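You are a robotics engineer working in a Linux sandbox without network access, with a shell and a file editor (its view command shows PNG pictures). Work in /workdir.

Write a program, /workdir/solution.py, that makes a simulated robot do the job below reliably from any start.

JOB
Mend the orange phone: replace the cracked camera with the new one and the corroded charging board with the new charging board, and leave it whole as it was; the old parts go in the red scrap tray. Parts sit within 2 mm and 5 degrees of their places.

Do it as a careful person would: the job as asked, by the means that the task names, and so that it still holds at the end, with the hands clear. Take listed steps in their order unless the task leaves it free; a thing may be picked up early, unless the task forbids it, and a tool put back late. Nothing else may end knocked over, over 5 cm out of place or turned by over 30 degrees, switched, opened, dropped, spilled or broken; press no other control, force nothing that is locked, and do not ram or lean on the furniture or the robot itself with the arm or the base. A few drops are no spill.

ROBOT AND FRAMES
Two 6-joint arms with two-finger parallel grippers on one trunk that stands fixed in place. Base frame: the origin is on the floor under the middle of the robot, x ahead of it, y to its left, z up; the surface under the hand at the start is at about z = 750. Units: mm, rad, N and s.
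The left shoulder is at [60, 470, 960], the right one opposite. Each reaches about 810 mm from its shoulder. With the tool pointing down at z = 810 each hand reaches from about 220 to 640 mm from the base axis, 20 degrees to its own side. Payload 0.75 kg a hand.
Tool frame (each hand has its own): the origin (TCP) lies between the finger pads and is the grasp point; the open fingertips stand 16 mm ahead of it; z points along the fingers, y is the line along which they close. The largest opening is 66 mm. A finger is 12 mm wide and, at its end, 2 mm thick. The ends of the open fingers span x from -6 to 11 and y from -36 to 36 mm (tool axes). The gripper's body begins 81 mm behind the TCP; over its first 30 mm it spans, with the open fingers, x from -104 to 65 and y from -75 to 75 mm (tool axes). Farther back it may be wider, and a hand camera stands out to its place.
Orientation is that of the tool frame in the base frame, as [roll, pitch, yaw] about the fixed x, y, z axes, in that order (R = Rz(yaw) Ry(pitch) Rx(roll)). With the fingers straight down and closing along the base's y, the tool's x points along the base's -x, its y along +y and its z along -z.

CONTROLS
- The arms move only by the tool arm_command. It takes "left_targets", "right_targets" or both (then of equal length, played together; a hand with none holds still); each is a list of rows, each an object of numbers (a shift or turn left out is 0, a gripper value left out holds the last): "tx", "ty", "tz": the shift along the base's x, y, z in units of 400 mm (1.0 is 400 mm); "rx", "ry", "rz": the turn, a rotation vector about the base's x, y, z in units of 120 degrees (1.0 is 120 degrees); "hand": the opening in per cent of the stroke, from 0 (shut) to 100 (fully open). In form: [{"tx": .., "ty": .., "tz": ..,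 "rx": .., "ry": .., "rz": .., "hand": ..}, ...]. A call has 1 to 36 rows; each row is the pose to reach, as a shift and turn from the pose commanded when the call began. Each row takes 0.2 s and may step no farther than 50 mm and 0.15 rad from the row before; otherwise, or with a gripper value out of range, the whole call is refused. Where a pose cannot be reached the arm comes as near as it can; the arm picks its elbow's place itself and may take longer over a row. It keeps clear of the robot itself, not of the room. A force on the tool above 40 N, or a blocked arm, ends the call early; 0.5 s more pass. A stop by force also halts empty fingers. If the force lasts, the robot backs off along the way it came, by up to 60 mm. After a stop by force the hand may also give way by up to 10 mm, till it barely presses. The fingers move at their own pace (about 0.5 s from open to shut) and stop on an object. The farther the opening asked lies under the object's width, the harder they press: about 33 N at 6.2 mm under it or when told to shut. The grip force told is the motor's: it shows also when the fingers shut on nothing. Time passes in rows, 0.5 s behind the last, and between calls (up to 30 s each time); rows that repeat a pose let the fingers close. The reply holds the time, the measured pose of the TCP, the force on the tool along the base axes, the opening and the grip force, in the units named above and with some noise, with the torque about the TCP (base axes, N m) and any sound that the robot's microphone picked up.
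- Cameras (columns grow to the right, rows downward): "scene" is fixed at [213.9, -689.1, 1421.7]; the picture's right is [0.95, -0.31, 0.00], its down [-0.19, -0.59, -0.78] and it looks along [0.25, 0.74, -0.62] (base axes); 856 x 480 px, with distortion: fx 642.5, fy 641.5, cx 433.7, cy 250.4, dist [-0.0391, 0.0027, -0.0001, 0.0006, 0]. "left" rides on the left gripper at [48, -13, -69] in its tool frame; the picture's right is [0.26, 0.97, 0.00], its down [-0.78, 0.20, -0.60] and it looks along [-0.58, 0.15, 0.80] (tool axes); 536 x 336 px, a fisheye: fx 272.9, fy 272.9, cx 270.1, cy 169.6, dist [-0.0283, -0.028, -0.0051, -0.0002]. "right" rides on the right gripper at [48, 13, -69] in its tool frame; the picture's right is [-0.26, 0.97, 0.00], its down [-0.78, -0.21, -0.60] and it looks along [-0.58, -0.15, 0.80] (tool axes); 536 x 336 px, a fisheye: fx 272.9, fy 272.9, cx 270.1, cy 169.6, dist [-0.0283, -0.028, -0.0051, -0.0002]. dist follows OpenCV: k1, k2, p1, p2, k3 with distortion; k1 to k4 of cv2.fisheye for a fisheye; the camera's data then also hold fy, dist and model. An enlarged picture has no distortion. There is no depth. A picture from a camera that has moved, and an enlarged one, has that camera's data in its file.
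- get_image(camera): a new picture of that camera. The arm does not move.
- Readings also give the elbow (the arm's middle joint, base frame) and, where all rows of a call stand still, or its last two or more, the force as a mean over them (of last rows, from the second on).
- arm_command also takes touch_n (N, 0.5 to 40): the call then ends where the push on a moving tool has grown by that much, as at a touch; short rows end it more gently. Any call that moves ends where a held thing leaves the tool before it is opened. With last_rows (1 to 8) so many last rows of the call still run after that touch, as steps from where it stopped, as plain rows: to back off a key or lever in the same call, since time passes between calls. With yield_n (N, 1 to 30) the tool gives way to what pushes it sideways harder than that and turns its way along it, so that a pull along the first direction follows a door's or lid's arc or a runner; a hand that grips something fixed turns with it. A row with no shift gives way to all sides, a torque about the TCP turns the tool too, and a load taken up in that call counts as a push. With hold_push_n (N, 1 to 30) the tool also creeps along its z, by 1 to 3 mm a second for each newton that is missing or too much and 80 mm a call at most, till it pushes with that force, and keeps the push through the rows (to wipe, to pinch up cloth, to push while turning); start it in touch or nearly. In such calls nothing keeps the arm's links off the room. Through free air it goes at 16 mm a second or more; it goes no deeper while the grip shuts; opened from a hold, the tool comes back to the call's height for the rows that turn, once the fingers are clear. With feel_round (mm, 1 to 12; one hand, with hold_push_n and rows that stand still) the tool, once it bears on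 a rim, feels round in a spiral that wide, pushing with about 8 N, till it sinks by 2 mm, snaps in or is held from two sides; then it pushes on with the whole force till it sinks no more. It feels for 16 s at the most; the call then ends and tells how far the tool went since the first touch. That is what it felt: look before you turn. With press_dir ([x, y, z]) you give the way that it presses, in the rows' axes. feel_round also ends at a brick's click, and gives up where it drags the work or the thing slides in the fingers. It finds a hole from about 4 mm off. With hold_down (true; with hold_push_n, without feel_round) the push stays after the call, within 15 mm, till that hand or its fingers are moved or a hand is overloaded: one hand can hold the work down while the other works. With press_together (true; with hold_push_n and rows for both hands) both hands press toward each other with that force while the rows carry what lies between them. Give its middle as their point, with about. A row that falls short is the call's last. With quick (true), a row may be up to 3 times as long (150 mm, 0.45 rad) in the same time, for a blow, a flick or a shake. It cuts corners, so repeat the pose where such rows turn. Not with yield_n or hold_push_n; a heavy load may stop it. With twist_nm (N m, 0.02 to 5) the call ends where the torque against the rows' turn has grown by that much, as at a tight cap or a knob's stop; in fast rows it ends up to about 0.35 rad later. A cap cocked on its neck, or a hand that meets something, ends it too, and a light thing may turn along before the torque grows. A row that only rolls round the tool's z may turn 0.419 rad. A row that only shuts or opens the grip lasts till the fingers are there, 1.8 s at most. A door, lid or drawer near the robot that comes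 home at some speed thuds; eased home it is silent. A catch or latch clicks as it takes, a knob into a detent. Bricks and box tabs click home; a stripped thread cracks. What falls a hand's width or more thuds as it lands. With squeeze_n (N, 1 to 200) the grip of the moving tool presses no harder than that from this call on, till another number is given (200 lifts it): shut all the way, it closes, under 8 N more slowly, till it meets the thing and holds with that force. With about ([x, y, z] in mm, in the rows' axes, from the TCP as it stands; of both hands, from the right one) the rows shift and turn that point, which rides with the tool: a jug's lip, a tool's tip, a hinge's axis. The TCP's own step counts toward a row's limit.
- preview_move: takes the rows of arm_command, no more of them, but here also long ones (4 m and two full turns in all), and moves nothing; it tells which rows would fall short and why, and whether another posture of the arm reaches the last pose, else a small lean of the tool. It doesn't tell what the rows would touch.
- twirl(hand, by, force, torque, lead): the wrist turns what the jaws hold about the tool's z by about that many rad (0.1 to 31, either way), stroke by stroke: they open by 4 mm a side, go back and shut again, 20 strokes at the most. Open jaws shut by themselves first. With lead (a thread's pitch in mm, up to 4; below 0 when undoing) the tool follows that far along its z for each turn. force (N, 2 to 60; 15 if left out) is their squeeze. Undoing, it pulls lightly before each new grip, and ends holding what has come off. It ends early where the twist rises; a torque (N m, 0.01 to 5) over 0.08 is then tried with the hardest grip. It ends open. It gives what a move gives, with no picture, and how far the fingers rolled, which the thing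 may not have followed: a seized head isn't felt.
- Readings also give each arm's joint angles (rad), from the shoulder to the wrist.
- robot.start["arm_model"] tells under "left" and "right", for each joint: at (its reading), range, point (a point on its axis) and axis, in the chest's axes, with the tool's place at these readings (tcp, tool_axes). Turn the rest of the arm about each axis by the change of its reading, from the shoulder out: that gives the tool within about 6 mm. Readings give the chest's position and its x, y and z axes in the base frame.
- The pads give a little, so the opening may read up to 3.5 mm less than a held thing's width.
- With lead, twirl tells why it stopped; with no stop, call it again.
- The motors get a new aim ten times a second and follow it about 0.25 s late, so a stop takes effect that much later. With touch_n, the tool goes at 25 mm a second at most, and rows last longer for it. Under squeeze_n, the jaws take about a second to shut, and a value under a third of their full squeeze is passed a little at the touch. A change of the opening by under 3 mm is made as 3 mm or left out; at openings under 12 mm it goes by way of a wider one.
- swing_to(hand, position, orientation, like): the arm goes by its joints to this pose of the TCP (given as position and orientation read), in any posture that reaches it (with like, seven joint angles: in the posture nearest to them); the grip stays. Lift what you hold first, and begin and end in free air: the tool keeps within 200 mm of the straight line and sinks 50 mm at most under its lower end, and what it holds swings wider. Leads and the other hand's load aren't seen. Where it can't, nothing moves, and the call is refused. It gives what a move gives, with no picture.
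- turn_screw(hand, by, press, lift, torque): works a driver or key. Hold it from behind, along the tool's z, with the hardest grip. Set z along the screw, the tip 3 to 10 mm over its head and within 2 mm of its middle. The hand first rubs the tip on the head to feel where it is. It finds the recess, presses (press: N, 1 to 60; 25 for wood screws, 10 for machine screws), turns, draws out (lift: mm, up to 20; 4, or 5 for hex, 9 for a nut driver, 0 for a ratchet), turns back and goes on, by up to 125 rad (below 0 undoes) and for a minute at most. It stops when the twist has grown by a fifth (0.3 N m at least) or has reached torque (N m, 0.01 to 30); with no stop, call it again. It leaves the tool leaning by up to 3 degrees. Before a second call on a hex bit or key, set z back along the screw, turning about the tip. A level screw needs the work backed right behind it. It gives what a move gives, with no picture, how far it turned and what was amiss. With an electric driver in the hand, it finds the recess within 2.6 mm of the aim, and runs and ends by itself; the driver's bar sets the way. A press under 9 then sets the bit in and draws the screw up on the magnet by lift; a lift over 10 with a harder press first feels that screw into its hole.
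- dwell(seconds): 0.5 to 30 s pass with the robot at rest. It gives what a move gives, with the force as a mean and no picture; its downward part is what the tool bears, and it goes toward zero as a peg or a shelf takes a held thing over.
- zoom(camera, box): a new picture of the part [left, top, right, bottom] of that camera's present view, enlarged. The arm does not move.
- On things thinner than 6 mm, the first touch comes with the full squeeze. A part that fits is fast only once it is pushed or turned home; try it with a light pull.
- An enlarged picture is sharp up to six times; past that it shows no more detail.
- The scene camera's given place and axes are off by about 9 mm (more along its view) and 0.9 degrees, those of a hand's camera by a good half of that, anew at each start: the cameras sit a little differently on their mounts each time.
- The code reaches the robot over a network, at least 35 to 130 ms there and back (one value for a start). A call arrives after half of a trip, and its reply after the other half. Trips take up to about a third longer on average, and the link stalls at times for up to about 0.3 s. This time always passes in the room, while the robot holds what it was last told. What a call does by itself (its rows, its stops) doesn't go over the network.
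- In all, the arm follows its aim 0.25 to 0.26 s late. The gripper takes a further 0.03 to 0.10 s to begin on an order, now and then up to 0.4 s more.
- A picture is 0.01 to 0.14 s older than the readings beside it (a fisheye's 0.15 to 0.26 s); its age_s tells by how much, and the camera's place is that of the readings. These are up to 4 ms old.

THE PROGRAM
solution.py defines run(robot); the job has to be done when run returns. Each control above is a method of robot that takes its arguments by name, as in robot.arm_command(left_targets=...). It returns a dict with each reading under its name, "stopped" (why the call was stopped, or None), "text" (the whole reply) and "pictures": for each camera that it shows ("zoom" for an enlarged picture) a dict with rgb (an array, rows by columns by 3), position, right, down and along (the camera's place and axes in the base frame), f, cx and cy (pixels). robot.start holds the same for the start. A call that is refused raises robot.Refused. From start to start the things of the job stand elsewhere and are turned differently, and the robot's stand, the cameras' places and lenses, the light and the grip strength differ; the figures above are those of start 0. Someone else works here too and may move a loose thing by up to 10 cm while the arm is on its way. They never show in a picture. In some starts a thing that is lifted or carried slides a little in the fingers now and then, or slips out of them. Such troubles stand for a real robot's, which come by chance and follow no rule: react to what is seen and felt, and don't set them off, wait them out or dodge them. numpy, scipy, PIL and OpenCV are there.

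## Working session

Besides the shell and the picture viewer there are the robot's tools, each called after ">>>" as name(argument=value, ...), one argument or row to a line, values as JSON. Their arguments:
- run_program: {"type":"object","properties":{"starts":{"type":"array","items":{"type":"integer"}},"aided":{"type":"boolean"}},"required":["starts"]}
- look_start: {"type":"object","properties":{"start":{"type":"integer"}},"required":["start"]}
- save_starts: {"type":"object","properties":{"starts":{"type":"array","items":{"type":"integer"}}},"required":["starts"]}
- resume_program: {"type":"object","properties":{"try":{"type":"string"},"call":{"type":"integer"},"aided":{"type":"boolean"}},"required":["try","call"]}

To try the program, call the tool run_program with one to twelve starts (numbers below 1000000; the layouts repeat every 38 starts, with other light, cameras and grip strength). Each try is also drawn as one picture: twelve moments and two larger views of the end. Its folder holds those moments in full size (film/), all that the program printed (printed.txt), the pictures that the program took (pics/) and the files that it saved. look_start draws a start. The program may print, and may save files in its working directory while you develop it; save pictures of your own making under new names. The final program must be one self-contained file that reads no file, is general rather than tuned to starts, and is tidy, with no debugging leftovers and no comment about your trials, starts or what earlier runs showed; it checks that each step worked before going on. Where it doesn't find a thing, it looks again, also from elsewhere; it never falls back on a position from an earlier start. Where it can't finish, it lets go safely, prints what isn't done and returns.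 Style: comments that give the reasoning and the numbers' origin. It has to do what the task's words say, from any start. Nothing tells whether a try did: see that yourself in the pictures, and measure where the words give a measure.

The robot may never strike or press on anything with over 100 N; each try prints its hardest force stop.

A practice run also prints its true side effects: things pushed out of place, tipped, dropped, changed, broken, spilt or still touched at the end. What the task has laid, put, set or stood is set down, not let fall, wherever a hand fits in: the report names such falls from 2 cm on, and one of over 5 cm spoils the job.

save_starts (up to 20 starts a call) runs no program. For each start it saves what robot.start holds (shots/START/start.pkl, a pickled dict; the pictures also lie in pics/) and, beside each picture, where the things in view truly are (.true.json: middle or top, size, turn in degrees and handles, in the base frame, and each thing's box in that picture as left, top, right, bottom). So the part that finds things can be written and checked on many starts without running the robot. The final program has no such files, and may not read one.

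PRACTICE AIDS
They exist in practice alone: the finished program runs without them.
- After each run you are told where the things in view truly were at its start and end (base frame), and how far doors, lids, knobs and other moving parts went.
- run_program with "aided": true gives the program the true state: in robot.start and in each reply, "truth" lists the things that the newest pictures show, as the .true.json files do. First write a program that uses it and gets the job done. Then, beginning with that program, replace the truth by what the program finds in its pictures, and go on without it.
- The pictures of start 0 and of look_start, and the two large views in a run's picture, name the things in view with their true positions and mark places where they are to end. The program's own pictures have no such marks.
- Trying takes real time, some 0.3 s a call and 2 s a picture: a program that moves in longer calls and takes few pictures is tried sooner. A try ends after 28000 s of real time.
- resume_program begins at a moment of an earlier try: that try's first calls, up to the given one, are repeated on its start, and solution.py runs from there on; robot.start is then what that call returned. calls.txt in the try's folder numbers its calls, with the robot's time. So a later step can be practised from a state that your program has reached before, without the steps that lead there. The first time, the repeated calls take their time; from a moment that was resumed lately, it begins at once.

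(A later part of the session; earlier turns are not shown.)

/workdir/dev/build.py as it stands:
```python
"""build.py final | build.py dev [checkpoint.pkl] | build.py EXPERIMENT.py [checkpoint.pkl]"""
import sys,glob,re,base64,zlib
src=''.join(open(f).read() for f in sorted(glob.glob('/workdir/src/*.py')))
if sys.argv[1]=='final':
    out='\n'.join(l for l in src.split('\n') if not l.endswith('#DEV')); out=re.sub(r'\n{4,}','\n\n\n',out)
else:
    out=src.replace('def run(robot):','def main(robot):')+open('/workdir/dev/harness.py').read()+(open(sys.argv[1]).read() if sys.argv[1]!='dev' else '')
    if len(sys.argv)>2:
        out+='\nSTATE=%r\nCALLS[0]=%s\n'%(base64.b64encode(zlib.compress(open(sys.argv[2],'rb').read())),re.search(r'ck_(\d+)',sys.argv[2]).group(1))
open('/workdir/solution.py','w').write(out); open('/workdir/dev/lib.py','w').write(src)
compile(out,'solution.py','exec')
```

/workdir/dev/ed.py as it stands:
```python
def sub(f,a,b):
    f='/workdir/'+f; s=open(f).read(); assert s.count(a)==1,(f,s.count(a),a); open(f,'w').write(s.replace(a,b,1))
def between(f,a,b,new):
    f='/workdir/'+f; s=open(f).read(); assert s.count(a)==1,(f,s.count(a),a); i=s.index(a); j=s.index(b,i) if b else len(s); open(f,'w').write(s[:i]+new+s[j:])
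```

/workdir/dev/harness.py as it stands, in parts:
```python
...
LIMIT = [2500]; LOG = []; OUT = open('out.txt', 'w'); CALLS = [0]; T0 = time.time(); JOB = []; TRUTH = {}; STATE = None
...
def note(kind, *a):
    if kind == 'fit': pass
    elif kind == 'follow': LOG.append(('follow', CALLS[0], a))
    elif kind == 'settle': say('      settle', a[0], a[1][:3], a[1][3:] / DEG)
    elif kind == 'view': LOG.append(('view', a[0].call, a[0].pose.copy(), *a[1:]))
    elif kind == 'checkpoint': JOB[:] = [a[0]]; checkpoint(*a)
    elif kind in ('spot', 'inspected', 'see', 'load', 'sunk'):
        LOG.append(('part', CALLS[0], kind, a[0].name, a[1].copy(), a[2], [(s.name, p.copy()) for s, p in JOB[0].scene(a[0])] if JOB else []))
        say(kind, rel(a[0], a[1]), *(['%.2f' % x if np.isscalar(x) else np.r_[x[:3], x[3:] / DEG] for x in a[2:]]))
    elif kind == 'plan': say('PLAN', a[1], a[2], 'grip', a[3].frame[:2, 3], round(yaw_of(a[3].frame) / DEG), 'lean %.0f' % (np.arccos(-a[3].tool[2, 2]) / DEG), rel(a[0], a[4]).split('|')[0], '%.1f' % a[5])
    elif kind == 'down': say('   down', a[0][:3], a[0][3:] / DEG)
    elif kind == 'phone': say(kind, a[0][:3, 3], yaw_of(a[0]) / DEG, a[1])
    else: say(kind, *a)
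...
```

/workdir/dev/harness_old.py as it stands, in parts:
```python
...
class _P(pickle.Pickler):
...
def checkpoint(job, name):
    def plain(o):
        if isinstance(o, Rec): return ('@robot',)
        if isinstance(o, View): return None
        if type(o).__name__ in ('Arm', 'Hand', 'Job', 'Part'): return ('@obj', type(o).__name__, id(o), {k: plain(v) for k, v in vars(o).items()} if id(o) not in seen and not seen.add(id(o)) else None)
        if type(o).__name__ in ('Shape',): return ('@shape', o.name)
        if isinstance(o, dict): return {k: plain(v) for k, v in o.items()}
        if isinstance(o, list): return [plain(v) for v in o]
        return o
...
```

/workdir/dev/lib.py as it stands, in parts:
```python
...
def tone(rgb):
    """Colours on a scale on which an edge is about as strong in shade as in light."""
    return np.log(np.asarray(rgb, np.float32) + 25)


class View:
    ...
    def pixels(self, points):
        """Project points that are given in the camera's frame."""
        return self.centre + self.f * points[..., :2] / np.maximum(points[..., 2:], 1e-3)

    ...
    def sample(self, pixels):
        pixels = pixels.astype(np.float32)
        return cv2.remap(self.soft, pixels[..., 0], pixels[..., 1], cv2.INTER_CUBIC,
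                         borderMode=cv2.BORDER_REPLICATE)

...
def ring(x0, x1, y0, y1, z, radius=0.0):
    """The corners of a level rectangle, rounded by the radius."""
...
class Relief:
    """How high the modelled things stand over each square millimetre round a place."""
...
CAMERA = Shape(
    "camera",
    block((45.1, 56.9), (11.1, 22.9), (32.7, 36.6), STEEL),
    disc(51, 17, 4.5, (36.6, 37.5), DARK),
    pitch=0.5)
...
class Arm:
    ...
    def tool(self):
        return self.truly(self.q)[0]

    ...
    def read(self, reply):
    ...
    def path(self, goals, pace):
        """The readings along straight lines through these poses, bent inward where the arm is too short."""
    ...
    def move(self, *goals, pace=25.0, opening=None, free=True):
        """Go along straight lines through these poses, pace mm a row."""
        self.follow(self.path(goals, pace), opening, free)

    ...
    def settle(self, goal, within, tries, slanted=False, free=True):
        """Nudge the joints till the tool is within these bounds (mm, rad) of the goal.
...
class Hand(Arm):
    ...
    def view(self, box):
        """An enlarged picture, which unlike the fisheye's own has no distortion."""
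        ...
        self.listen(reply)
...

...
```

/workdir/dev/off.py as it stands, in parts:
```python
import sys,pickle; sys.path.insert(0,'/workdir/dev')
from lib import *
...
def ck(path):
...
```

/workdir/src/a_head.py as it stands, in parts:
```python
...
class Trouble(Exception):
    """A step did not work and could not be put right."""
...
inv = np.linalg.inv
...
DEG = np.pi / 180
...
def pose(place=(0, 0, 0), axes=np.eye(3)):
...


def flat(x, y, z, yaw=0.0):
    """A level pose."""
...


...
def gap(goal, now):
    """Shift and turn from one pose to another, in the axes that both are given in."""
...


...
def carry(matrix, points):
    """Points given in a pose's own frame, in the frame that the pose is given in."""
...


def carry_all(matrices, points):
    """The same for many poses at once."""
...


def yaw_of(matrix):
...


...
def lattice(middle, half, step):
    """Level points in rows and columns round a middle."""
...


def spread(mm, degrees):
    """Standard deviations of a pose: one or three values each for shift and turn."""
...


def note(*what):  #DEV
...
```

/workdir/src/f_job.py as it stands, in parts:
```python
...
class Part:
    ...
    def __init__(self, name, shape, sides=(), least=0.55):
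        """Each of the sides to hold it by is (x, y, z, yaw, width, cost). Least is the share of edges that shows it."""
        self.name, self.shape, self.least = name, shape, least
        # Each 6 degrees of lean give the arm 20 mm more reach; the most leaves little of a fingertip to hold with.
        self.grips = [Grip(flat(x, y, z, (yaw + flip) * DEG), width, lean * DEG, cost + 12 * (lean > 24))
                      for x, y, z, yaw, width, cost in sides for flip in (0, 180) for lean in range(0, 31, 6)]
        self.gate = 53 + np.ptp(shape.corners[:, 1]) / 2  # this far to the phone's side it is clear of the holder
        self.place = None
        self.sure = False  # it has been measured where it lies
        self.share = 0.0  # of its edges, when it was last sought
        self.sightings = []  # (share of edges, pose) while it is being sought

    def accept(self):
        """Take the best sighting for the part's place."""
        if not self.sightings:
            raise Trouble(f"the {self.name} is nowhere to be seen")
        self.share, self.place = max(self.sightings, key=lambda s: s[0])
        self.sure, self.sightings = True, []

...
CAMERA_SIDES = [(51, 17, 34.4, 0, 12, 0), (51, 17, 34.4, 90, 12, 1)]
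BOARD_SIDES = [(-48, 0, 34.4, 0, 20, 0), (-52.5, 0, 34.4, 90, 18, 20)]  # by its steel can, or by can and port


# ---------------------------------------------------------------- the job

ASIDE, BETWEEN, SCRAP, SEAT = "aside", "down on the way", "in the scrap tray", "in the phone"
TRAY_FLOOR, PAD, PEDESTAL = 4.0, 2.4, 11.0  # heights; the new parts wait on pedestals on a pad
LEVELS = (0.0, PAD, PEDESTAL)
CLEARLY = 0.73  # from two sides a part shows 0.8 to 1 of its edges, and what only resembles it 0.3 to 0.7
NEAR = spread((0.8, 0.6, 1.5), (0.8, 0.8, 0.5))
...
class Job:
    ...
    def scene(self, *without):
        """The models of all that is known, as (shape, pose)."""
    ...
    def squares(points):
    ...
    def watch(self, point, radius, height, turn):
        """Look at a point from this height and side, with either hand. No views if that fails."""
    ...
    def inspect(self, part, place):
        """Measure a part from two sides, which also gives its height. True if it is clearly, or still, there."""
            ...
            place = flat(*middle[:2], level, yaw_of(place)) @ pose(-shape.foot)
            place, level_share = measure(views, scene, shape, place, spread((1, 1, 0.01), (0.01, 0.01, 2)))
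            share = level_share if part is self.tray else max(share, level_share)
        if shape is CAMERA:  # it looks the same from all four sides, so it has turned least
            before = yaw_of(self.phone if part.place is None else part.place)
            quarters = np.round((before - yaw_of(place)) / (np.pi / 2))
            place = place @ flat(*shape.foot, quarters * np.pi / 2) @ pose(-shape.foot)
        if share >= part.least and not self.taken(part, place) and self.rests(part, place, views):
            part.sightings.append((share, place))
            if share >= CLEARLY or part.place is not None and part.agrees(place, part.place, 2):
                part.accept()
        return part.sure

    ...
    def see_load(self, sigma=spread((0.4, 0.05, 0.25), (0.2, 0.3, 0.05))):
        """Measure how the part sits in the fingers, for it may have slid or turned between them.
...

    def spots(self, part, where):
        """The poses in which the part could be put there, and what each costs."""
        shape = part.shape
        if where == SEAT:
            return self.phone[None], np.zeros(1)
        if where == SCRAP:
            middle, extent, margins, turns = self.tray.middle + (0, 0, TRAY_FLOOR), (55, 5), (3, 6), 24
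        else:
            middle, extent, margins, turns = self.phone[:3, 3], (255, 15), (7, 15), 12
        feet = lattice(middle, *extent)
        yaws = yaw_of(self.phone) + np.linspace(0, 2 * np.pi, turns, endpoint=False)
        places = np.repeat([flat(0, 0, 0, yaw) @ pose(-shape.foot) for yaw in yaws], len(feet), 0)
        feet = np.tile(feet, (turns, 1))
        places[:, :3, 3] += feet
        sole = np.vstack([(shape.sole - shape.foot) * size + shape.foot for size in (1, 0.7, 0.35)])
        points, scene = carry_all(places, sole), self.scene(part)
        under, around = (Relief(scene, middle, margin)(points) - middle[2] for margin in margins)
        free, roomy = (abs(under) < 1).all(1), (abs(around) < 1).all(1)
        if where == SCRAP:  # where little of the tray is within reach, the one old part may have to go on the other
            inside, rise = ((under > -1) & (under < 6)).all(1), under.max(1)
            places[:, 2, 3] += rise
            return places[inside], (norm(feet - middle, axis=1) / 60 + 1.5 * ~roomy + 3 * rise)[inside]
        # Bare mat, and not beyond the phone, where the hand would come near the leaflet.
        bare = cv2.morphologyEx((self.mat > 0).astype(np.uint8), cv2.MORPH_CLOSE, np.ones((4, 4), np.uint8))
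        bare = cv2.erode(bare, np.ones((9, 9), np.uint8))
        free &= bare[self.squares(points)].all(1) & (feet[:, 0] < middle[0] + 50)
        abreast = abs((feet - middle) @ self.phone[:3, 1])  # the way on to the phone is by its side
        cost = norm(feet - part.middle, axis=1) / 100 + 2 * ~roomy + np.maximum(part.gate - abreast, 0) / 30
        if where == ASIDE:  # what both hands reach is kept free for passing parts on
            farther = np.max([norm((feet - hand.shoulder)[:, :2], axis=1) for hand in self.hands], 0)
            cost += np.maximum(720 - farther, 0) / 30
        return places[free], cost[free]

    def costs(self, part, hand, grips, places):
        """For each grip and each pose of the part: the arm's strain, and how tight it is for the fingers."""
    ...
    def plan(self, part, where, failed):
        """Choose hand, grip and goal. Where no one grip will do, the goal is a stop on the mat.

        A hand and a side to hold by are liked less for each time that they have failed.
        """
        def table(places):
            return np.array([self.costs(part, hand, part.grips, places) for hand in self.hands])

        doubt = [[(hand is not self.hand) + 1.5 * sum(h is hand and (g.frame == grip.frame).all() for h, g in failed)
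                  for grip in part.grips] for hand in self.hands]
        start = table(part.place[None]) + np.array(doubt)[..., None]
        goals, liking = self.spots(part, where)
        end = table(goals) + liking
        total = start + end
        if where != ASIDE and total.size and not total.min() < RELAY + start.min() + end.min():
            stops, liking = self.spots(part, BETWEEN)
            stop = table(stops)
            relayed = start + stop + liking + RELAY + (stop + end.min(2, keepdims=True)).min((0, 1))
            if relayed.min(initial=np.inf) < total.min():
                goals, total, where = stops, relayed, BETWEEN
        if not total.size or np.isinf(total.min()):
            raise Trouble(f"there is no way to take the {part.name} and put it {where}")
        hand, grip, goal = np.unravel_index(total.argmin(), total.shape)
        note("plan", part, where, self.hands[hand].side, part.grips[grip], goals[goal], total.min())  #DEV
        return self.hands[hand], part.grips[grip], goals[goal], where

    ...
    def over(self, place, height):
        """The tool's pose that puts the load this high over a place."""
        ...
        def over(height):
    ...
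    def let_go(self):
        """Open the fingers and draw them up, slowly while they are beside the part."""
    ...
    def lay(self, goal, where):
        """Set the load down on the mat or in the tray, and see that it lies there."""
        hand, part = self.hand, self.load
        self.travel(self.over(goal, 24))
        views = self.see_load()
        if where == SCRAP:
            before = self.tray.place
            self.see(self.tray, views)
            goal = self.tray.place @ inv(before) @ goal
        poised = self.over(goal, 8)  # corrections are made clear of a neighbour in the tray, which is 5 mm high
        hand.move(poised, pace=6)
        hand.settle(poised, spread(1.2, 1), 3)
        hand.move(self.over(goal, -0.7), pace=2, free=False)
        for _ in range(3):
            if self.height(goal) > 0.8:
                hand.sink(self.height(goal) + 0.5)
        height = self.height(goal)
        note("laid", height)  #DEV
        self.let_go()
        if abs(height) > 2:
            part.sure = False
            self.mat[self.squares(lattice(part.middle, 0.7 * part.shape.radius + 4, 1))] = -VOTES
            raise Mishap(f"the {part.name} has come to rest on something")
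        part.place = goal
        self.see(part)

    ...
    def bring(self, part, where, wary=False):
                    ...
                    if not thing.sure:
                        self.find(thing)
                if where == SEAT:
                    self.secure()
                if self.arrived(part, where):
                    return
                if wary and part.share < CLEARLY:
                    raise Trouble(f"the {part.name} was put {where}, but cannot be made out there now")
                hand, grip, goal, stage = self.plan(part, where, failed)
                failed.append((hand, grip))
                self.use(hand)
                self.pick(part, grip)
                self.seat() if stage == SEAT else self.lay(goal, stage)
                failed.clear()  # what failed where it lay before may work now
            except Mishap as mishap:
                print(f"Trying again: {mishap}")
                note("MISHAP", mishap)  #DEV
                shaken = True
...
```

```bash
cd /workdir && cat > /tmp/e.py <<'E'
import sys; sys.path.insert(0,'/workdir/dev')
from ed import *
f='src/f_job.py'
sub(f,'''        self.sightings = []  # (share of edges, pose) while it is being sought
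''','''        self.overturned = False  # a camera that lies on its lens
        self.sightings = []  # (share of edges, pose, overturned) while it is being sought
''')
sub(f,"self.share, self.place = max(self.sightings","self.share, self.place, self.overturned = max(self.sightings")
sub(f,'''BOARD_SIDES = [(-48, 0, 34.4, 0, 20, 0), (-52.5, 0, 34.4, 90, 18, 20)]  # by its steel can, or by can and port
''','''BOARD_SIDES = [(-48, 0, 34.4, 0, 20, 0), (-52.5, 0, 34.4, 90, 18, 20)]  # by its steel can, or by can and port


def lens_contrast(views, place):
    """By how much the middle of a camera's top differs in tone from its corners; its underside is plain."""
    samples = [CAMERA.foot + ring(-half, half, -half, half, z) for half, z in ((2.2, 4.8), (4.7, 3.9))]
    tones = [tone(view.sample(view.pixels(carry(inv(view.pose) @ place, np.array(samples))))) for view in views]
    return abs(np.diff(np.median(np.mean(tones, 3), 2))).max()
''')
sub(f,'''ASIDE, BETWEEN, SCRAP, SEAT = "aside", "down on the way", "in the scrap tray", "in the phone"
''','''ASIDE, BETWEEN, SCRAP, SEAT = "aside", "down on the way", "in the scrap tray", "in the phone"
RIM = "on the tray's rim"
''')
sub(f,'''            part.sightings.append((share, place))
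''','''            note("lens", shape is CAMERA and lens_contrast(views, place))  #DEV
            part.sightings.append((share, place, shape is CAMERA and lens_contrast(views, place) < 0.25))
''')
sub(f,'''    def spots(self, part, where):
        """The poses in which the part could be put there, and what each costs."""
        shape = part.shape
        if where == SEAT:
            return self.phone[None], np.zeros(1)
''','''    def bare(self, points):
        """Whether the pictures have shown nothing but mat for 8 mm round each of these points."""
        bare = cv2.morphologyEx((self.mat > 0).astype(np.uint8), cv2.MORPH_CLOSE, np.ones((4, 4), np.uint8))
        return cv2.erode(bare, np.ones((9, 9), np.uint8))[self.squares(points)] > 0

    def brinks(self, part):
        """The poses on the tray's rim from which an overturned camera rights itself, and what each costs.

        The hand cannot lean far enough to turn it over. But with its middle 2 mm past the edge it
        topples outward, and like toast off a table it makes about half a turn on the 19 mm down.
        """
        walls = np.array([self.tray.place @ flat(0, 0, 0, side * np.pi / 2) @ pose(((49.3, 61.3)[side % 2], along, 0))
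                          for side in range(4) for along in range(-30, 31, 10)])  # x points out of the tray
        landing = carry_all(walls, lattice(np.array([24, 0, 0]), 12, 6))
        crowded = Relief(self.scene(part), self.tray.middle, 4)(landing) > 0
        hidden = np.maximum(walls[:, 0, 0], 0)  # by the tray, from the robot's side
        cost = 10 * crowded.mean(1) + 4 * (~self.bare(landing)).mean(1) + 8 * hidden
        return walls @ pose((2, 0, 19.2) - part.shape.foot), cost

    def spots(self, part, where):
        """The poses in which the part could be put there, and what each costs."""
        shape = part.shape
        if where == SEAT:
            return self.phone[None], np.zeros(1)
        if where == RIM:
            return self.brinks(part)
''')
sub(f,'''        bare = cv2.morphologyEx((self.mat > 0).astype(np.uint8), cv2.MORPH_CLOSE, np.ones((4, 4), np.uint8))
        bare = cv2.erode(bare, np.ones((9, 9), np.uint8))
        free &= bare[self.squares(points)].all(1) & (feet''','''        free &= self.bare(points).all(1) & (feet''')
sub(f,'''        end = table(goals) + liking
''','''        end = table(goals) + liking
        if where == RIM:  # the fingers must open along the rim, or the outer one is in the way
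            end[:, [grip.cost > 0 for grip in part.grips]] = np.inf
''')
sub(f,'''        """Set the load down on the mat or in the tray, and see that it lies there."""''','''        """Set the load down on the mat or the tray, and see that it lies there."""''')
sub(f,'''        if where == SCRAP:
            before = self.tray.place''','''        if where in (SCRAP, RIM):
            before = self.tray.place''')
sub(f,'''        hand.move(self.over(goal, -0.7), pace=2, free=False)
''','''        if where == RIM:  # it has to be within a millimetre, and must not be pressed on the edge
            self.see_load()
            hand.move(self.over(goal, 1), pace=2)
            hand.settle(self.over(goal, 0.5), spread(0.6, 1.5), 8, free=False)
            note("brink", part, hand.tool @ self.hold, gap(hand.tool @ self.hold, goal))  #DEV
            self.let_go()
            part.place, part.sure = goal @ pose((12, 0, -19.2)), False
            return
        hand.move(self.over(goal, -0.7), pace=2, free=False)
''')
sub(f,'''                hand, grip, goal, stage = self.plan(part, where, failed)
''','''                hand, grip, goal, stage = self.plan(part, RIM if where == SEAT and part.overturned else where, failed)
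''')
sub('dev/harness.py',"('spot', 'inspected', 'see', 'load', 'sunk')","('spot', 'inspected', 'see', 'load', 'sunk', 'brink')")
E
python3 /tmp/e.py
cat > dev/flip.py <<'E'


# ---- experiment: take the new camera for overturned once, so that it is toppled there and back; stop when it is seated
_bring = Job.bring
def _jbring(s, part, where, wary=False):
    if part is not s.new_camera: raise Trouble('experiment over')
    part.overturned = True
    _bring(s, part, where, wary)
Job.bring = _jbring
LIMIT[0] = 800
E
grep -n "STEP" runs/048_start1018/out.txt runs/050_start2015/out.txt runs/048_start1021/out.txt runs/048_start1022/out.txt runs/048_start1019/out.txt | grep "new camera"; grep -n "def lattice" -A6 src/*.py; grep -n "def carry" -A4 src/a_head.py; python3 dev/build.py dev/flip.py runs/050_start2015/ck_238.pkl
cat > /tmp/t.py <<'E'
import sys; sys.path.insert(0,'/workdir/dev')
from off import *
j=ck('/workdir/runs/050_start2015/ck_238.pkl')
h,g,goal,st=j.plan(j.new_camera,RIM,[]); print(h.side,st,carry(inv(j.phone)@goal,CAMERA.foot),yaw_of(goal)/DEG,np.degrees(np.arccos(-g.tool[2,2])),j.brinks(j.new_camera)[1].round(1))
E
python3 /tmp/t.py
```

```text
runs/048_start1018/out.txt:204:[186] ==== STEP 7 new camera in the phone real 587
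runs/050_start2015/out.txt:237:[238] ==== STEP 7 new camera in the phone real 469
runs/048_start1021/out.txt:204:[180] ==== STEP 7 new camera in the phone real 567
runs/048_start1022/out.txt:205:[178] ==== STEP 7 new camera in the phone real 570
runs/048_start1019/out.txt:240:[214] ==== STEP 7 new camera in the phone real 636
src/a_head.py:111:def lattice(middle, half, step):
src/a_head.py-112-    """Level points in rows and columns round a middle."""
src/a_head.py-113-    steps = step * np.arange(-(half // step), half // step + 1)
src/a_head.py-114-    return np.stack(np.meshgrid(steps, steps, [0]), -1).reshape(-1, 3) + middle
src/a_head.py-115-
src/a_head.py-116-
src/a_head.py-117-def spread(mm, degrees):
84:def carry(matrix, points):
85-    """Points given in a pose's own frame, in the frame that the pose is given in."""
86-    return np.asarray(points, float) @ matrix[:3, :3].T + matrix[:3, 3]
87-
88-
89:def carry_all(matrices, points):
90-    """The same for many poses at once."""
91-    return np.einsum("kij,nj->kni", matrices[:, :3, :3], points) + matrices[:, None, :3, 3]
92-
93-
right down on the way [-165.08   89.85   -0.  ] 89.94919355874877 18.000000000000007 [ 5.7  5.7  5.7  5.7  5.7  5.7  5.7  1.1  1.4  1.8  1.9  2.2  2.6  2.7  4.6  5.7  6.6  7.4  8.5  9.2  9.5 10.9 11.7 11.8 11.8 11.8 11.8 11.8]
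```

>>> resume_program(
  try="050_start2015",
  call=238,
  aided=true,
)

```text
start 2015: the program ran to its end; ended at 909 s after 249 calls; force stops 0; side effects: none; picture: runs/052_start2015/film.png
truly, at the start (base frame, mm): phone chassis middle [500.0, -144.0, 782.0], turned -90.0 degrees; new camera middle [451.0, 1.0, 764.0], turned -90.0 degrees; new charging board middle [389.0, 1.0, 763.0], turned -90.0 degrees; phone back middle [500.0, -144.0, 786.0], turned -90.0 degrees; red scrap tray top [565.0, -16.0, 754.0], turned 78.0 degrees; cleaning caddy middle [500.0, 197.0, 761.0], turned -90.0 degrees; battery cell middle [375.0, -405.0, 763.0], turned -90.0 degrees; battery cell middle [375.0, -439.0, 763.0], turned -90.0 degrees; scrap tray middle [565.0, -16.0, 760.0], turned 78.0 degrees; battery cell middle [375.0, -473.0, 763.0], turned -90.0 degrees; contact plate middle [490.0, -450.0, 762.0], turned -90.0 degrees; battery cell middle [375.0, -507.0, 763.0], turned -90.0 degrees; battery cell middle [375.0, -541.0, 763.0], turned -90.0 degrees; battery cell middle [375.0, -575.0, 763.0], turned -90.0 degrees; cell spacer middle [595.0, -450.0, 760.0], turned -90.0 degrees
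truly, at the end (base frame, mm): phone chassis middle [500.0, -144.0, 782.0], turned -90.0 degrees; new camera middle [487.0, 38.0, 756.0], turned 73.0 degrees; new charging board middle [389.0, 1.0, 763.0], turned -90.0 degrees; mainboard cover middle [379.0, -67.0, 753.0], turned -90.0 degrees; speaker housing middle [409.0, -293.0, 753.0], turned -60.0 degrees; slim battery middle [364.0, -235.0, 752.0], turned -60.0 degrees; phone back middle [500.0, -248.0, 753.0], turned -90.0 degrees; cracked camera middle [530.0, -30.0, 757.0], turned -45.0 degrees; corroded charging board middle [478.0, -144.0, 785.0], turned -90.0 degrees; red scrap tray top [565.0, -16.0, 754.0], turned 78.0 degrees; battery cell middle [375.0, -405.0, 763.0], turned -90.0 degrees; battery cell middle [375.0, -439.0, 763.0], turned -90.0 degrees; battery cell middle [375.0, -473.0, 763.0], turned -90.0 degrees; battery cell middle [375.0, -507.0, 763.0], turned -90.0 degrees; contact plate middle [490.0, -450.0, 762.0], turned -90.0 degrees; cleaning caddy middle [500.0, 197.0, 761.0], turned -90.0 degrees
Looking from elsewhere: the mat's grid is not to be seen
Looking from elsewhere: the mat's grid is not to be seen
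Looking from elsewhere: the mat's grid is not to be seen
Looking from elsewhere: the mat's grid is not to be seen
Looking from elsewhere: the mat's grid is not to be seen
Looking from elsewhere: the mat's grid is not to be seen
Looking from elsewhere: the mat's grid is not to be seen
Looking from elsewhere: the mat's grid is not to be seen
Looking from elsewhere: the mat's grid is not to be seen
Looking from elsewhere: the mat's grid is not to be seen
Looking from elsewhere: the mat's grid is not to be seen
Stopped: there is no way to take the new camera and put it in the phone. Not done: new camera in the phone; corroded charging board in the scrap tray; new charging board in the phone; mainboard cover in the phone; speaker housing in the phone; battery in the phone; phone back in the phone.
```

```bash
cd /workdir && grep -v -E "settle|\] spot" runs/052_start2015/out.txt | cut -c1-190 | sed -n 1,110p; grep -E "\] spot" runs/052_start2015/out.txt | cut -c1-150 | head -24
```

```text
[238] ==== STEP 7 new camera in the phone real 207
[238] PLAN down on the way right grip [51. 17.] 0 lean 18 new camera [-165.08   89.85   -0.  ] yaw 90.0 tilt 0.0  19.4
[242] located right [454.22 -17.44  55.04] [ 0.49  0.25 -0.16] [-0.36  0.54  0.  ] 0.88
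[242] see new camera [-48.79 144.66  11.  ] yaw 0.1 tilt 0.0 |true [-49. 145.  11.] 0 0 0.95
[245] located right [453.77 -17.15  41.67] [-0.15  0.12  0.1 ] [-0.04  0.01  0.02] 0.91
[245] see new camera [-48.78 144.7   10.98] yaw -0.0 tilt 0.0 |true [-49. 145.  11.] 0 0 0.93
[248]    down [-0.58 -0.26  0.27] [ 0.15  0.05 -0.01]
[249] gripped 11.0 [-0.2  -0.3  -0.51]
[251] located right [453.39 -18.3   30.27] [-0.   -0.22  0.11] [ 0.04 -0.01 -0.01] 0.89
[251] load new camera [-48.71 144.03  10.88] yaw -0.1 tilt 0.1 |true [-49. 145.  11.] 0 0 0.91 [ 0.27  0.07  0.3  -0.06 -0.02  0.02]
[255] located right [454.25 -17.82  43.77] [0.1  0.16 0.17] [-0.03 -0.01  0.06] 0.9
[255] load new camera [-47.89 144.53  24.56] yaw -0.1 tilt 0.1 |true [-48. 145.  25.] 0 0 0.91 [-0.08 -0.02  0.18  0.    0.26  0.  ]
[258] located right [337.74 -73.19  43.08] [ 0.31  0.37 -0.9 ] [-0.07 -0.29 -0.1 ] 0.87
[258] load new camera [-164.82   89.21   23.76] yaw 89.7 tilt 0.4 |true [-166.   90.   24.] 90 0 0.91 [-0.18  0.01 -0.12  0.04  0.43 -0.  ]
[261] laid -0.4733177386682641
[265] located right [338.94 -72.01  42.11] [-0.17 -0.    0.38] [-0.09  0.03 -0.02] 0.87
[265] see new camera [-164.67   89.09   -0.  ] yaw 89.7 tilt 0.0 |true [-165.   90.    0.] 90 0 0.95
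[265] PLAN on the tray's rim left grip [51. 17.] 180 lean 24 new camera [  9.38 170.38  19.18] yaw 167.7 tilt 0.0  9.3
[275] mount [ 46.11 -11.19 -67.43] [ 0.23  0.4  -0.18] 0.95
[276] squares [0.21 0.26 0.22 0.27 0.85 0.31 0.17 0.25 0.21]
[276] located left [363.27 -30.59  96.61] [3.85 3.5  4.4 ] [-1.24  3.28  3.63] 0.74
[280] located left [337.28 -72.78  42.34] [ 0.34 -1.26 -0.29] [-0.26 -0.34 -0.18] 0.81
[280] see new camera [-164.69   89.27   -0.01] yaw 90.4 tilt 0.0 |true [-165.   90.    0.] 90 0 0.91
[283] located left [337.77 -72.46  31.13] [-0.2   0.15  0.05] [ 0.03  0.02 -0.02] 0.87
[283] see new camera [-164.76   89.28    0.01] yaw 90.6 tilt 0.0 |true [-165.   90.    0.] 90 0 0.87
[287]    down [ 0.   -0.19  0.99] [-0.1   0.14 -0.05]
[289] gripped 11.0 [-0.3  -0.41  0.31]
[291] located left [337.77 -71.62  20.07] [0.1  0.03 0.19] [-0.05  0.04  0.13] 0.81
[291] load new camera [-164.7    88.71    0.5 ] yaw 90.7 tilt 0.2 |true [-165.   89.    1.] 90 0 0.90 [ 0.16 -0.04 -0.02 -0.03 -0.06  0.  ]
[295] located left [337.07 -71.07  33.66] [-0.02 -0.08  0.01] [ 0.02 -0.   -0.05] 0.86
[295] load new camera [-165.41   89.35   14.1 ] yaw 90.2 tilt 0.3 |true [-166.   90.   14.] 90 0 0.85 [ 0.01  0.05  0.02  0.01  0.05 -0.  ]
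[298] located left [509.25   7.53  61.88] [-1.3  -0.67 -0.59] [-0.22  0.28 -0.09] 0.81
[298] load new camera [  7.95 169.59  42.6 ] yaw 167.6 tilt 0.7 |true [  8. 170.  42.] 167 0 0.92 [-0.42  0.02  0.28  0.1   0.47 -0.01]
[298] see scrap tray [ 65.14 128.13  -0.03] yaw 77.7 tilt 0.1 |true [ 65. 128.   0.] 168 0 0.85
[303] located left [511.23   8.58  47.21] [-0.35  0.05 -0.3 ] [-0.03  0.05 -0.01] 0.71
[303] load new camera [ 10.11 170.67  27.95] yaw 167.5 tilt 0.5 |true [ 10. 171.  28.] 167 0 0.90 [ 0.   -0.02  0.01  0.11  0.31 -0.  ]
[305] brink new camera [ 10.16 170.89  20.07] yaw 167.6 tilt 0.1 |true [ 10. 171.  28.] 167 0 [ 0.5  -0.13  0.92 -0.05 -0.07 -0.06]
[311] located left [483.2   42.46  64.99] [-0.53  1.14 -0.44] [-0.14  0.05  0.1 ] 0.74
[315] located left [455.66  19.96  69.64] [-0.26 -0.21  0.22] [ 0.11  0.06 -0.04] 0.73
[315] inspected new camera [ -8.95 182.27  -3.78] yaw 170.2 tilt 11.9 |true [-13. 182.   0.] 163 90 0.51
[318] located left [446.33  49.31 114.53] [ 0.2   0.36 -0.28] [-0.15 -0.19  0.03] 0.66
[322] located left [479.1   38.45  63.61] [-0.19 -0.35 -0.35] [-0.05  0.09 -0.04] 0.81
[326] located left [403.53 -18.59  66.6 ] [0.37 0.42 0.58] [ 0.23 -0.01  0.  ] 0.86
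[326] inspected new camera [ 26.69 116.52   5.31] yaw 38.0 tilt 24.1 |true [-13. 182.   0.] 163 90 0.54
[329] located left [488.45  74.56 118.37] [-0.17  0.04 -0.32] [-0.17  0.03  0.08] 0.67
[333] located left [490.76  54.45  64.55] [-0.14 -0.12 -0.18] [ 0.05 -0.06 -0.  ] 0.72
[337] located left [419.07  -3.62  65.61] [-0.02  0.17  0.26] [ 0.04 -0.01 -0.1 ] 0.84
[337] inspected new camera [ 29.24 113.38   3.51] yaw 43.6 tilt 3.6 |true [-13. 182.   0.] 163 90 0.84
[342] located right [ 369.12 -231.39   94.9 ] [ 0.2   0.46 -0.37] [-0.16  0.25  0.04] 0.8
[346] located right [478.16 -91.66  65.54] [-0.23 -0.69 -0.06] [ 0.3  -0.2  -0.18] 0.9
[350] located right [ 516.59 -130.16   65.75] [-0.42  0.68 -0.01] [-0.27  0.2   0.09] 0.95
[350] inspected new camera [78.52 80.73 19.64] yaw 78.0 tilt 26.0 |true [-13. 182.   0.] 163 90 0.29
[353] located right [ 486.16 -115.42  115.1 ] [-0.16 -0.06  0.1 ] [ 0.06 -0.2   0.02] 0.94
[358] located left [359.97 -33.12  96.54] [ 0.16 -0.22  0.25] [0.08 0.15 0.1 ] 0.74
[362]    TRUTH moved leaflet [829.0, -141.0, 883.0] -> [814.0, 459.0, 883.0] -90.0 0
[362] located left [529.27 137.77  64.53] [-0.06 -0.12  0.05] [-0.01 -0.16 -0.17] 0.31
[366]    TRUTH moved leaflet [814.0, 459.0, 883.0] -> [829.0, -141.0, 883.0] -81.0 0
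[366] located left [519.13 112.49  65.81] [ 0.06  0.31 -0.37] [-0.27 -0.01 -0.14] 0.56
[370] located left [522.25 125.83  64.58] [ 0.01 -0.18 -0.17] [ 0.03 -0.04 -0.  ] 0.44
[374]    TRUTH moved leaflet [829.0, -141.0, 883.0] -> [814.0, 459.0, 883.0] -90.0 0
[374] located left [542.9  141.75  65.61] [ 0.61 -0.63 -0.31] [ 0.01 -0.02  0.02] 0.27
[374] inspected new camera [ 48.44 275.73   6.87] yaw -179.9 tilt 32.1 |true [-13. 182.   0.] 163 90 0.32
[379] located right [ 369.85 -231.73   95.31] [ 0.52  0.22 -0.13] [-0.09  0.02  0.06] 0.79
[382]    TRUTH moved leaflet [814.0, 459.0, 883.0] -> [829.0, -141.0, 883.0] -81.0 0
[383] located right [ 489.63 -117.03   67.03] [-0.38 -0.45 -0.09] [ 0.13 -0.   -0.02] 0.85
[387] located right [ 499.28 -141.67   66.11] [-0.01 -0.04 -0.  ] [-0.    0.14 -0.1 ] 0.95
[387] inspected new camera [18.02 25.11 39.31] yaw -15.7 tilt 59.5 |true [-13. 182.   0.] 163 90 0.64
[387] lens 0.58734083
[390] located right [384.48 -29.61 116.39] [ 0.43 -0.42  0.17] [ 0.22 -0.06  0.13] 0.84
[394] located right [315.44 -23.52  66.1 ] [ 0.69 -0.14  0.23] [0.   0.18 0.01] 0.81
[398] located right [333.5  -46.84  63.65] [-0.52 -0.04 -0.03] [ 0.01 -0.14 -0.03] 0.83
[398] inspected new camera [-153.69  147.07    1.76] yaw -88.6 tilt 12.2 |true [-13. 182.   0.] 163 90 0.55
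[402] located right [318.49 -39.94  66.76] [0.47 0.04 0.01] [-0.02  0.19  0.03] 0.84
[406] located right [337.1  -59.81  67.73] [-0.29  0.06 -0.5 ] [-0.03 -0.24 -0.04] 0.84
[406] inspected new camera [-155.29  148.25   -2.17] yaw -83.2 tilt 22.1 |true [-13. 182.   0.] 163 90 0.59
[409] located right [413.4  -45.1  116.35] [-0.13 -0.5   0.38] [ 0.15 -0.01  0.04] 0.84
[412] located right [ 420.25 -136.47   76.03] [-0.45  0.63 -0.63] [-0.27 -0.1  -0.09] 0.82
[415] located right [ 429.27 -154.48   76.59] [-0.3   0.15  0.6 ] [ 0.   -0.06  0.08] 0.88
[415] inspected new camera [-48.69  12.8   38.27] yaw 90.2 tilt 61.6 |true [-13. 182.   0.] 163 90 0.64
[415] lens 0.20146084
[418] located right [ 417.19 -154.34   79.7 ] [0.28 0.37 0.14] [-0.    0.01 -0.11] 0.86
[421] located right [ 425.57 -173.47   79.56] [-0.14 -0.31 -0.15] [-0.    0.01  0.04] 0.87
[421] inspected new camera [-44.76   4.33  29.81] yaw 86.9 tilt 62.4 |true [-13. 182.   0.] 163 90 0.76
[424] located right [395.96 -20.67 115.73] [ 0.45 -0.18 -0.27] [ 0.01  0.15 -0.06] 0.83
[429] located left [359.74 -32.17  95.56] [ 0.14 -0.27  0.43] [0.25 0.06 0.1 ] 0.74
[432]    TRUTH moved leaflet [829.0, -141.0, 883.0] -> [814.0, 459.0, 883.0] -90.0 0
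[433] located left [557.43 152.92  66.79] [ 0.18 -0.    0.22] [-0.05 -0.03  0.04] 0.3
[436]    TRUTH moved leaflet [814.0, 459.0, 883.0] -> [829.0, -141.0, 883.0] -81.0 0
[437] located left [546.56 124.78  66.38] [-0.01 -0.07 -0.2 ] [ 0.03 -0.04 -0.04] 0.1
[440]    TRUTH moved leaflet [829.0, -141.0, 883.0] -> [814.0, 459.0, 883.0] -90.0 0
[441] located left [548.46 139.51  65.49] [0.02 0.08 0.19] [-0.04 -0.18 -0.15] 0.27
[445] located left [570.   161.78  64.55] [ 0.08  0.   -0.  ] [ 0.   -0.01  0.02] 0.0
[449] located left [563.5  157.35  66.4 ] [-0.   -0.2   0.12] [-0.06 -0.12 -0.11] 0.4
[452]    TRUTH moved leaflet [814.0, 459.0, 883.0] -> [829.0, -141.0, 883.0] -81.0 0
[453] located left [549.81 122.12  66.19] [ 2.54  0.05 -0.06] [ 0.02 -0.45  0.42] 0.12
[456]    TRUTH moved leaflet [829.0, -141.0, 883.0] -> [814.0, 459.0, 883.0] -90.0 0
[457] located left [551.04 141.3   66.67] [0.02 0.05 0.01] [ 0.01 -0.13 -0.11] 0.3
[461] located left [578.38 179.81  65.17] [0. 0. 0.] [0. 0. 0.] 0.0
[464]    TRUTH moved leaflet [814.0, 459.0, 883.0] -> [829.0, -141.0, 883.0] -81.0 0
[464] located left [448.99  20.28 115.  ] [-0.47 -0.35 -0.14] [ 0.02 -0.23  0.06] 0.72
[469] located right [ 369.87 -231.25   95.99] [0.32 0.95 0.45] [-0.2  -0.06  0.13] 0.8
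[473] located right [479.74 -95.32  65.08] [-0.68 -0.93 -0.59] [ 0.2   0.13 -0.19] 0.89
[477] located right [ 538.5  -164.75   65.8 ] [-0.32  0.27  0.24] [-0.02 -0.11  0.09] 0.93
[477] inspected new camera [96.37 80.41  3.06] yaw -166.0 tilt 50.8 |true [-13. 182.   0.] 163 90 0.39
[481] located right [481.72 -94.44  62.55] [ 0.23 -0.49 -0.11] [ 0.03  0.01 -0.04] 0.89
[485] located right [ 517.07 -124.73   67.84] [0.04 0.29 0.37] [-0.14  0.07  0.04] 0.95
[485] inspected new camera [ 24.79 103.24  15.57] yaw 140.8 tilt 8.4 |true [-13. 182.   0.] 163 90 0.44
[485] STOPPED there is no way to take the new camera and put it in the phone
[487] real time 678
[315] spot new camera [-11.79 179.81  -2.79] yaw 163.3 tilt 31.3 |true [-13. 182.   0.] 163 90 0.28 0.45
[315] spot new camera [ 18.97 196.84  13.7 ] yaw -11.8 tilt 34.4 |true [-13. 182.   0.] 163 90 0.20 0.38
[315] spot new camera [ -6.29 174.4    1.02] yaw -111.9 tilt 25.0 |true [-13. 182.   0.] 163 90 0.39 0.37
[315] spot new camera [-17.95 183.27  -3.02] yaw -15.0 tilt 25.7 |true [-13. 182.   0.] 163 90 0.22 0.37
[315] spot new camera [  6.83 161.66   4.99] yaw 122.0 tilt 47.1 |true [-13. 182.   0.] 163 90 0.22 0.29
[315] spot new camera [-13.34 182.23   2.66] yaw 169.6 tilt 10.9 |true [-13. 182.   0.] 163 90 0.65 0.45
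[315] spot new camera [ 18.82 179.52  22.22] yaw -16.2 tilt 33.9 |true [-13. 182.   0.] 163 90 0.34 0.40
[315] spot new camera [ -6.3  180.04   4.2 ] yaw -16.0 tilt 4.7 |true [-13. 182.   0.] 163 90 0.37 0.40
[315] spot new camera [ 15.59 191.09  23.92] yaw 47.8 tilt 57.5 |true [-13. 182.   0.] 163 90 0.20 0.39
[315] spot new camera [ 12.03 193.24   4.13] yaw -171.1 tilt 62.4 |true [-13. 182.   0.] 163 90 0.52 0.39
[318] spot new camera [  3.   109.01  23.34] yaw 93.2 tilt 42.8 |true [-13. 182.   0.] 163 90 0.47 0.56
[318] spot new camera [ 9.11 98.32  5.83] yaw 178.7 tilt 44.9 |true [-13. 182.   0.] 163 90 0.49 0.53
[318] spot new camera [-127.15  151.43   12.68] yaw -5.6 tilt 25.8 |true [-13. 182.   0.] 163 90 0.37 0.49
[318] spot new camera [48.35 80.18 27.37] yaw -66.8 tilt 19.9 |true [-13. 182.   0.] 163 90 0.38 0.47
[318] spot new camera [  2.9  105.08  16.94] yaw -79.6 tilt 24.8 |true [-13. 182.   0.] 163 90 0.48 0.46
[318] spot new camera [ 11.17 100.06   6.78] yaw 116.0 tilt 55.1 |true [-13. 182.   0.] 163 90 0.61 0.63
[318] spot new camera [  3.45 108.93  21.85] yaw 100.1 tilt 43.7 |true [-13. 182.   0.] 163 90 0.49 0.63
[318] spot new camera [90.86 80.93  5.27] yaw 118.1 tilt 46.7 |true [-13. 182.   0.] 163 90 0.46 0.58
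[318] spot new camera [ 32.86 184.61  19.92] yaw 171.9 tilt 59.4 |true [-13. 182.   0.] 163 90 0.49 0.52
[318] spot new camera [-125.58  152.02   13.91] yaw 175.6 tilt 27.6 |true [-13. 182.   0.] 163 90 0.46 0.51
[326] spot new camera [ 25.97 117.82   6.38] yaw 37.6 tilt 25.2 |true [-13. 182.   0.] 163 90 0.75 0.77
[326] spot new camera [ 9.63 98.81  8.19] yaw 80.6 tilt 17.5 |true [-13. 182.   0.] 163 90 0.38 0.55
[326] spot new camera [34.17 95.35  5.82] yaw 100.8 tilt 43.0 |true [-13. 182.   0.] 163 90 0.46 0.51
[326] spot new camera [21.48 96.13  7.67] yaw -69.4 tilt 16.3 |true [-13. 182.   0.] 163 90 0.13 0.51
```

```bash
cd /workdir && cat > /tmp/e.py <<'E'
import sys; sys.path.insert(0,'/workdir/dev')
from ed import *
f='src/f_job.py'
sub(f,'''RIM = "on the tray's rim"
''','''BRINK = "on the edge of the holder's plate"
''')
between(f,'''    def brinks(self, part):''','''    def spots(self''','''    def brinks(self, part):
        """The poses on the edge of the holder's plate from which an overturned camera rights itself, and their costs.

        The hand cannot lean far enough to turn it over. But with its middle 2 mm past the edge it
        topples outward, and like toast off a table it makes half a turn on its way down.
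        """
        edges = np.array([self.phone @ flat(0, 0, 0, side * np.pi / 2) @ pose(((85, 51)[side % 2], along, 0))
                          for side in (1, 2, 3) for along in range(-30, 31, 10)])  # x points away from the plate
        landing = carry_all(edges, lattice(np.array([20, 0, 0]), 12, 6))
        crowded = Relief(self.scene(part), self.phone[:3, 3], 4)(landing) > 0
        return edges @ pose((2, 0, PLATE) - part.shape.foot), 10 * crowded.mean(1) + 4 * (~self.bare(landing)).mean(1)

''')
s=open('/workdir/'+f).read()
s=s.replace('if where in (SCRAP, RIM):','if where == SCRAP:').replace('RIM','BRINK').replace('pose((12, 0, -19.2))','pose((12, 0, -PLATE))')
s=s.replace('TRAY_FLOOR, PAD, PEDESTAL = 4.0, 2.4, 11.0','TRAY_FLOOR, PLATE, PAD, PEDESTAL = 4.0, 8.0, 2.4, 11.0').replace('open along the rim','open along the edge').replace('on the mat or the tray, and see','on the mat or in the tray, and see')
open('/workdir/'+f,'w').write(s)
E
python3 /tmp/e.py; grep -n "BRINK" src/f_job.py | cut -c1-140
cat > dev/flip.py <<'E'


# ---- experiment: topple the new camera several times
_bring = Job.bring; _find = Job.find; N = [0]
def _jfind(s, part):
    if part is s.new_camera:
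        s.watch(part.middle, 20, 50, 0); t = TRUTH['new camera']; N[0] += 1
        print('toppled', N[0], np.subtract(t['centre'], TRUTH['phone chassis']['centre']), t['yaw'], t['tilt'])
        if 45 < t['tilt'] < 135: raise Trouble('on edge')
        if not s.inspect(part, part.place):
            if not part.sightings: raise Trouble('not seen')
            print('weak'); part.accept()
        print('   seen', round(part.share, 2), part.overturned)
        if N[0] < 4: part.overturned = True
        elif N[0] > 5: raise Trouble('enough')
    else: _find(s, part)
def _jbring(s, part, where, wary=False):
    if part is not s.new_camera: raise Trouble('experiment over')
    part.overturned = True
    _bring(s, part, where, wary)
Job.bring = _jbring; Job.find = _jfind
LIMIT[0] = 520
E
python3 dev/build.py dev/flip.py runs/050_start2015/ck_238.pkl; sed -i 's/RIM/BRINK/' /tmp/t.py; python3 /tmp/t.py
```

```text
72:BRINK = "on the edge of the holder's plate"
339:        if where == BRINK:
395:        if where == BRINK:  # the fingers must open along the edge, or the outer one is in the way
531:        if where == BRINK:  # it has to be within a millimetre, and must not be pressed on the edge
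696:                hand, grip, goal, stage = self.plan(part, BRINK if where == SEAT and part.overturned else where, failed)
right on the edge of the holder's plate [-20.  53.   8.] 89.94919355875021 18.000000000000007 [3.8 2.6 1.5 1.  0.8 0.8 0.8 0.  0.  0.  0.  0.  0.  0.  6.  6.  6.  6.  6.  6.  6. ]
```

>>> resume_program(
  try="050_start2015",
  call=238,
  aided=true,
)

```text
start 2015: the program ran to its end; ended at 538 s after 81 calls; force stops 0; side effects: none; picture: runs/053_start2015/film.png
truly, at the start (base frame, mm): phone chassis middle [500.0, -144.0, 782.0], turned -90.0 degrees; new camera middle [451.0, 1.0, 764.0], turned -90.0 degrees; new charging board middle [389.0, 1.0, 763.0], turned -90.0 degrees; phone back middle [500.0, -144.0, 786.0], turned -90.0 degrees; red scrap tray top [565.0, -16.0, 754.0], turned 78.0 degrees; cleaning caddy middle [500.0, 197.0, 761.0], turned -90.0 degrees; battery cell middle [375.0, -405.0, 763.0], turned -90.0 degrees; battery cell middle [375.0, -439.0, 763.0], turned -90.0 degrees; scrap tray middle [565.0, -16.0, 760.0], turned 78.0 degrees; battery cell middle [375.0, -473.0, 763.0], turned -90.0 degrees; contact plate middle [490.0, -450.0, 762.0], turned -90.0 degrees; battery cell middle [375.0, -507.0, 763.0], turned -90.0 degrees; battery cell middle [375.0, -541.0, 763.0], turned -90.0 degrees; battery cell middle [375.0, -575.0, 763.0], turned -90.0 degrees; cell spacer middle [595.0, -450.0, 760.0], turned -90.0 degrees
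truly, at the end (base frame, mm): phone chassis middle [500.0, -144.0, 782.0], turned -90.0 degrees; new camera middle [410.0, -174.0, 756.0], turned 90.0 degrees; new charging board middle [389.0, 1.0, 763.0], turned -90.0 degrees; mainboard cover middle [379.0, -67.0, 753.0], turned -90.0 degrees; speaker housing middle [409.0, -293.0, 753.0], turned -60.0 degrees; slim battery middle [364.0, -235.0, 752.0], turned -60.0 degrees; phone back middle [500.0, -248.0, 753.0], turned -90.0 degrees; cracked camera middle [530.0, -30.0, 757.0], turned -45.0 degrees; corroded charging board middle [478.0, -144.0, 785.0], turned -90.0 degrees; red scrap tray top [565.0, -16.0, 754.0], turned 78.0 degrees; battery cell middle [375.0, -405.0, 763.0], turned -90.0 degrees; battery cell middle [375.0, -439.0, 763.0], turned -90.0 degrees; battery cell middle [375.0, -473.0, 763.0], turned -90.0 degrees; battery cell middle [375.0, -507.0, 763.0], turned -90.0 degrees; contact plate middle [490.0, -450.0, 762.0], turned -90.0 degrees; cleaning caddy middle [500.0, 197.0, 761.0], turned -90.0 degrees
toppled 1 [-20.  67. -29.] 0.0 180
   seen 0.84 True
toppled 2 [-90. -30. -26.] 90.0 124
Stopped: on edge. Not done: new camera in the phone; corroded charging board in the scrap tray; new charging board in the phone; mainboard cover in the phone; speaker housing in the phone; battery in the phone; phone back in the phone.
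```

```bash
cd /workdir && cp /tmp/solution_final_v4.py solution.py; d=$(ls -d runs/053*); grep -E "PLAN|brink|inspected|lens|MISHAP|see new|STOP|heard|sunk|real|Error" $d/out.txt | cut -c1-190
```

```text
[238] ==== STEP 7 new camera in the phone real 0
[238] PLAN on the edge of the holder's plate right grip [51. 17.] 0 lean 18 new camera [-20.  53.   8.] yaw 90.0 tilt 0.0  6.6
[242] see new camera [-48.79 144.66  11.  ] yaw 0.1 tilt 0.0 |true [-49. 145.  11.] 0 0 0.93
[245] see new camera [-48.78 144.69  10.98] yaw 0.1 tilt 0.0 |true [-49. 145.  11.] 0 0 0.91
[267] brink new camera [-19.73  53.26   8.36] yaw 90.0 tilt 0.6 |true [-20.  53.  17.] 90 1 [ 0.44 -0.03  0.9  -0.5  -0.35 -0.04]
[281] inspected new camera [-19.6   66.97   1.25] yaw 90.0 tilt 0.3 |true [-20.  67.   0.] 90 180 0.84
[281] lens 0.0029625893
[281] PLAN on the edge of the holder's plate right grip [51. 17.] 180 lean 0 new camera [-87. -30.   8.] yaw 180.0 tilt 0.0  3.0
[286] see new camera [-19.19  67.39   2.38] yaw 89.9 tilt 0.0 |true [-20.  67.   0.] 90 180 0.71
[289] see new camera [-19.17  67.52   2.37] yaw 90.4 tilt 0.0 |true [-20.  67.   0.] 90 180 0.78
[311] brink new camera [-87.42 -30.55   8.54] yaw -180.0 tilt 0.1 |true [-87. -31.  15.] 180 180 [-0.5  -0.52  0.44 -0.    0.11  0.04]
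[317] STOPPED on edge
[319] real time 110
```

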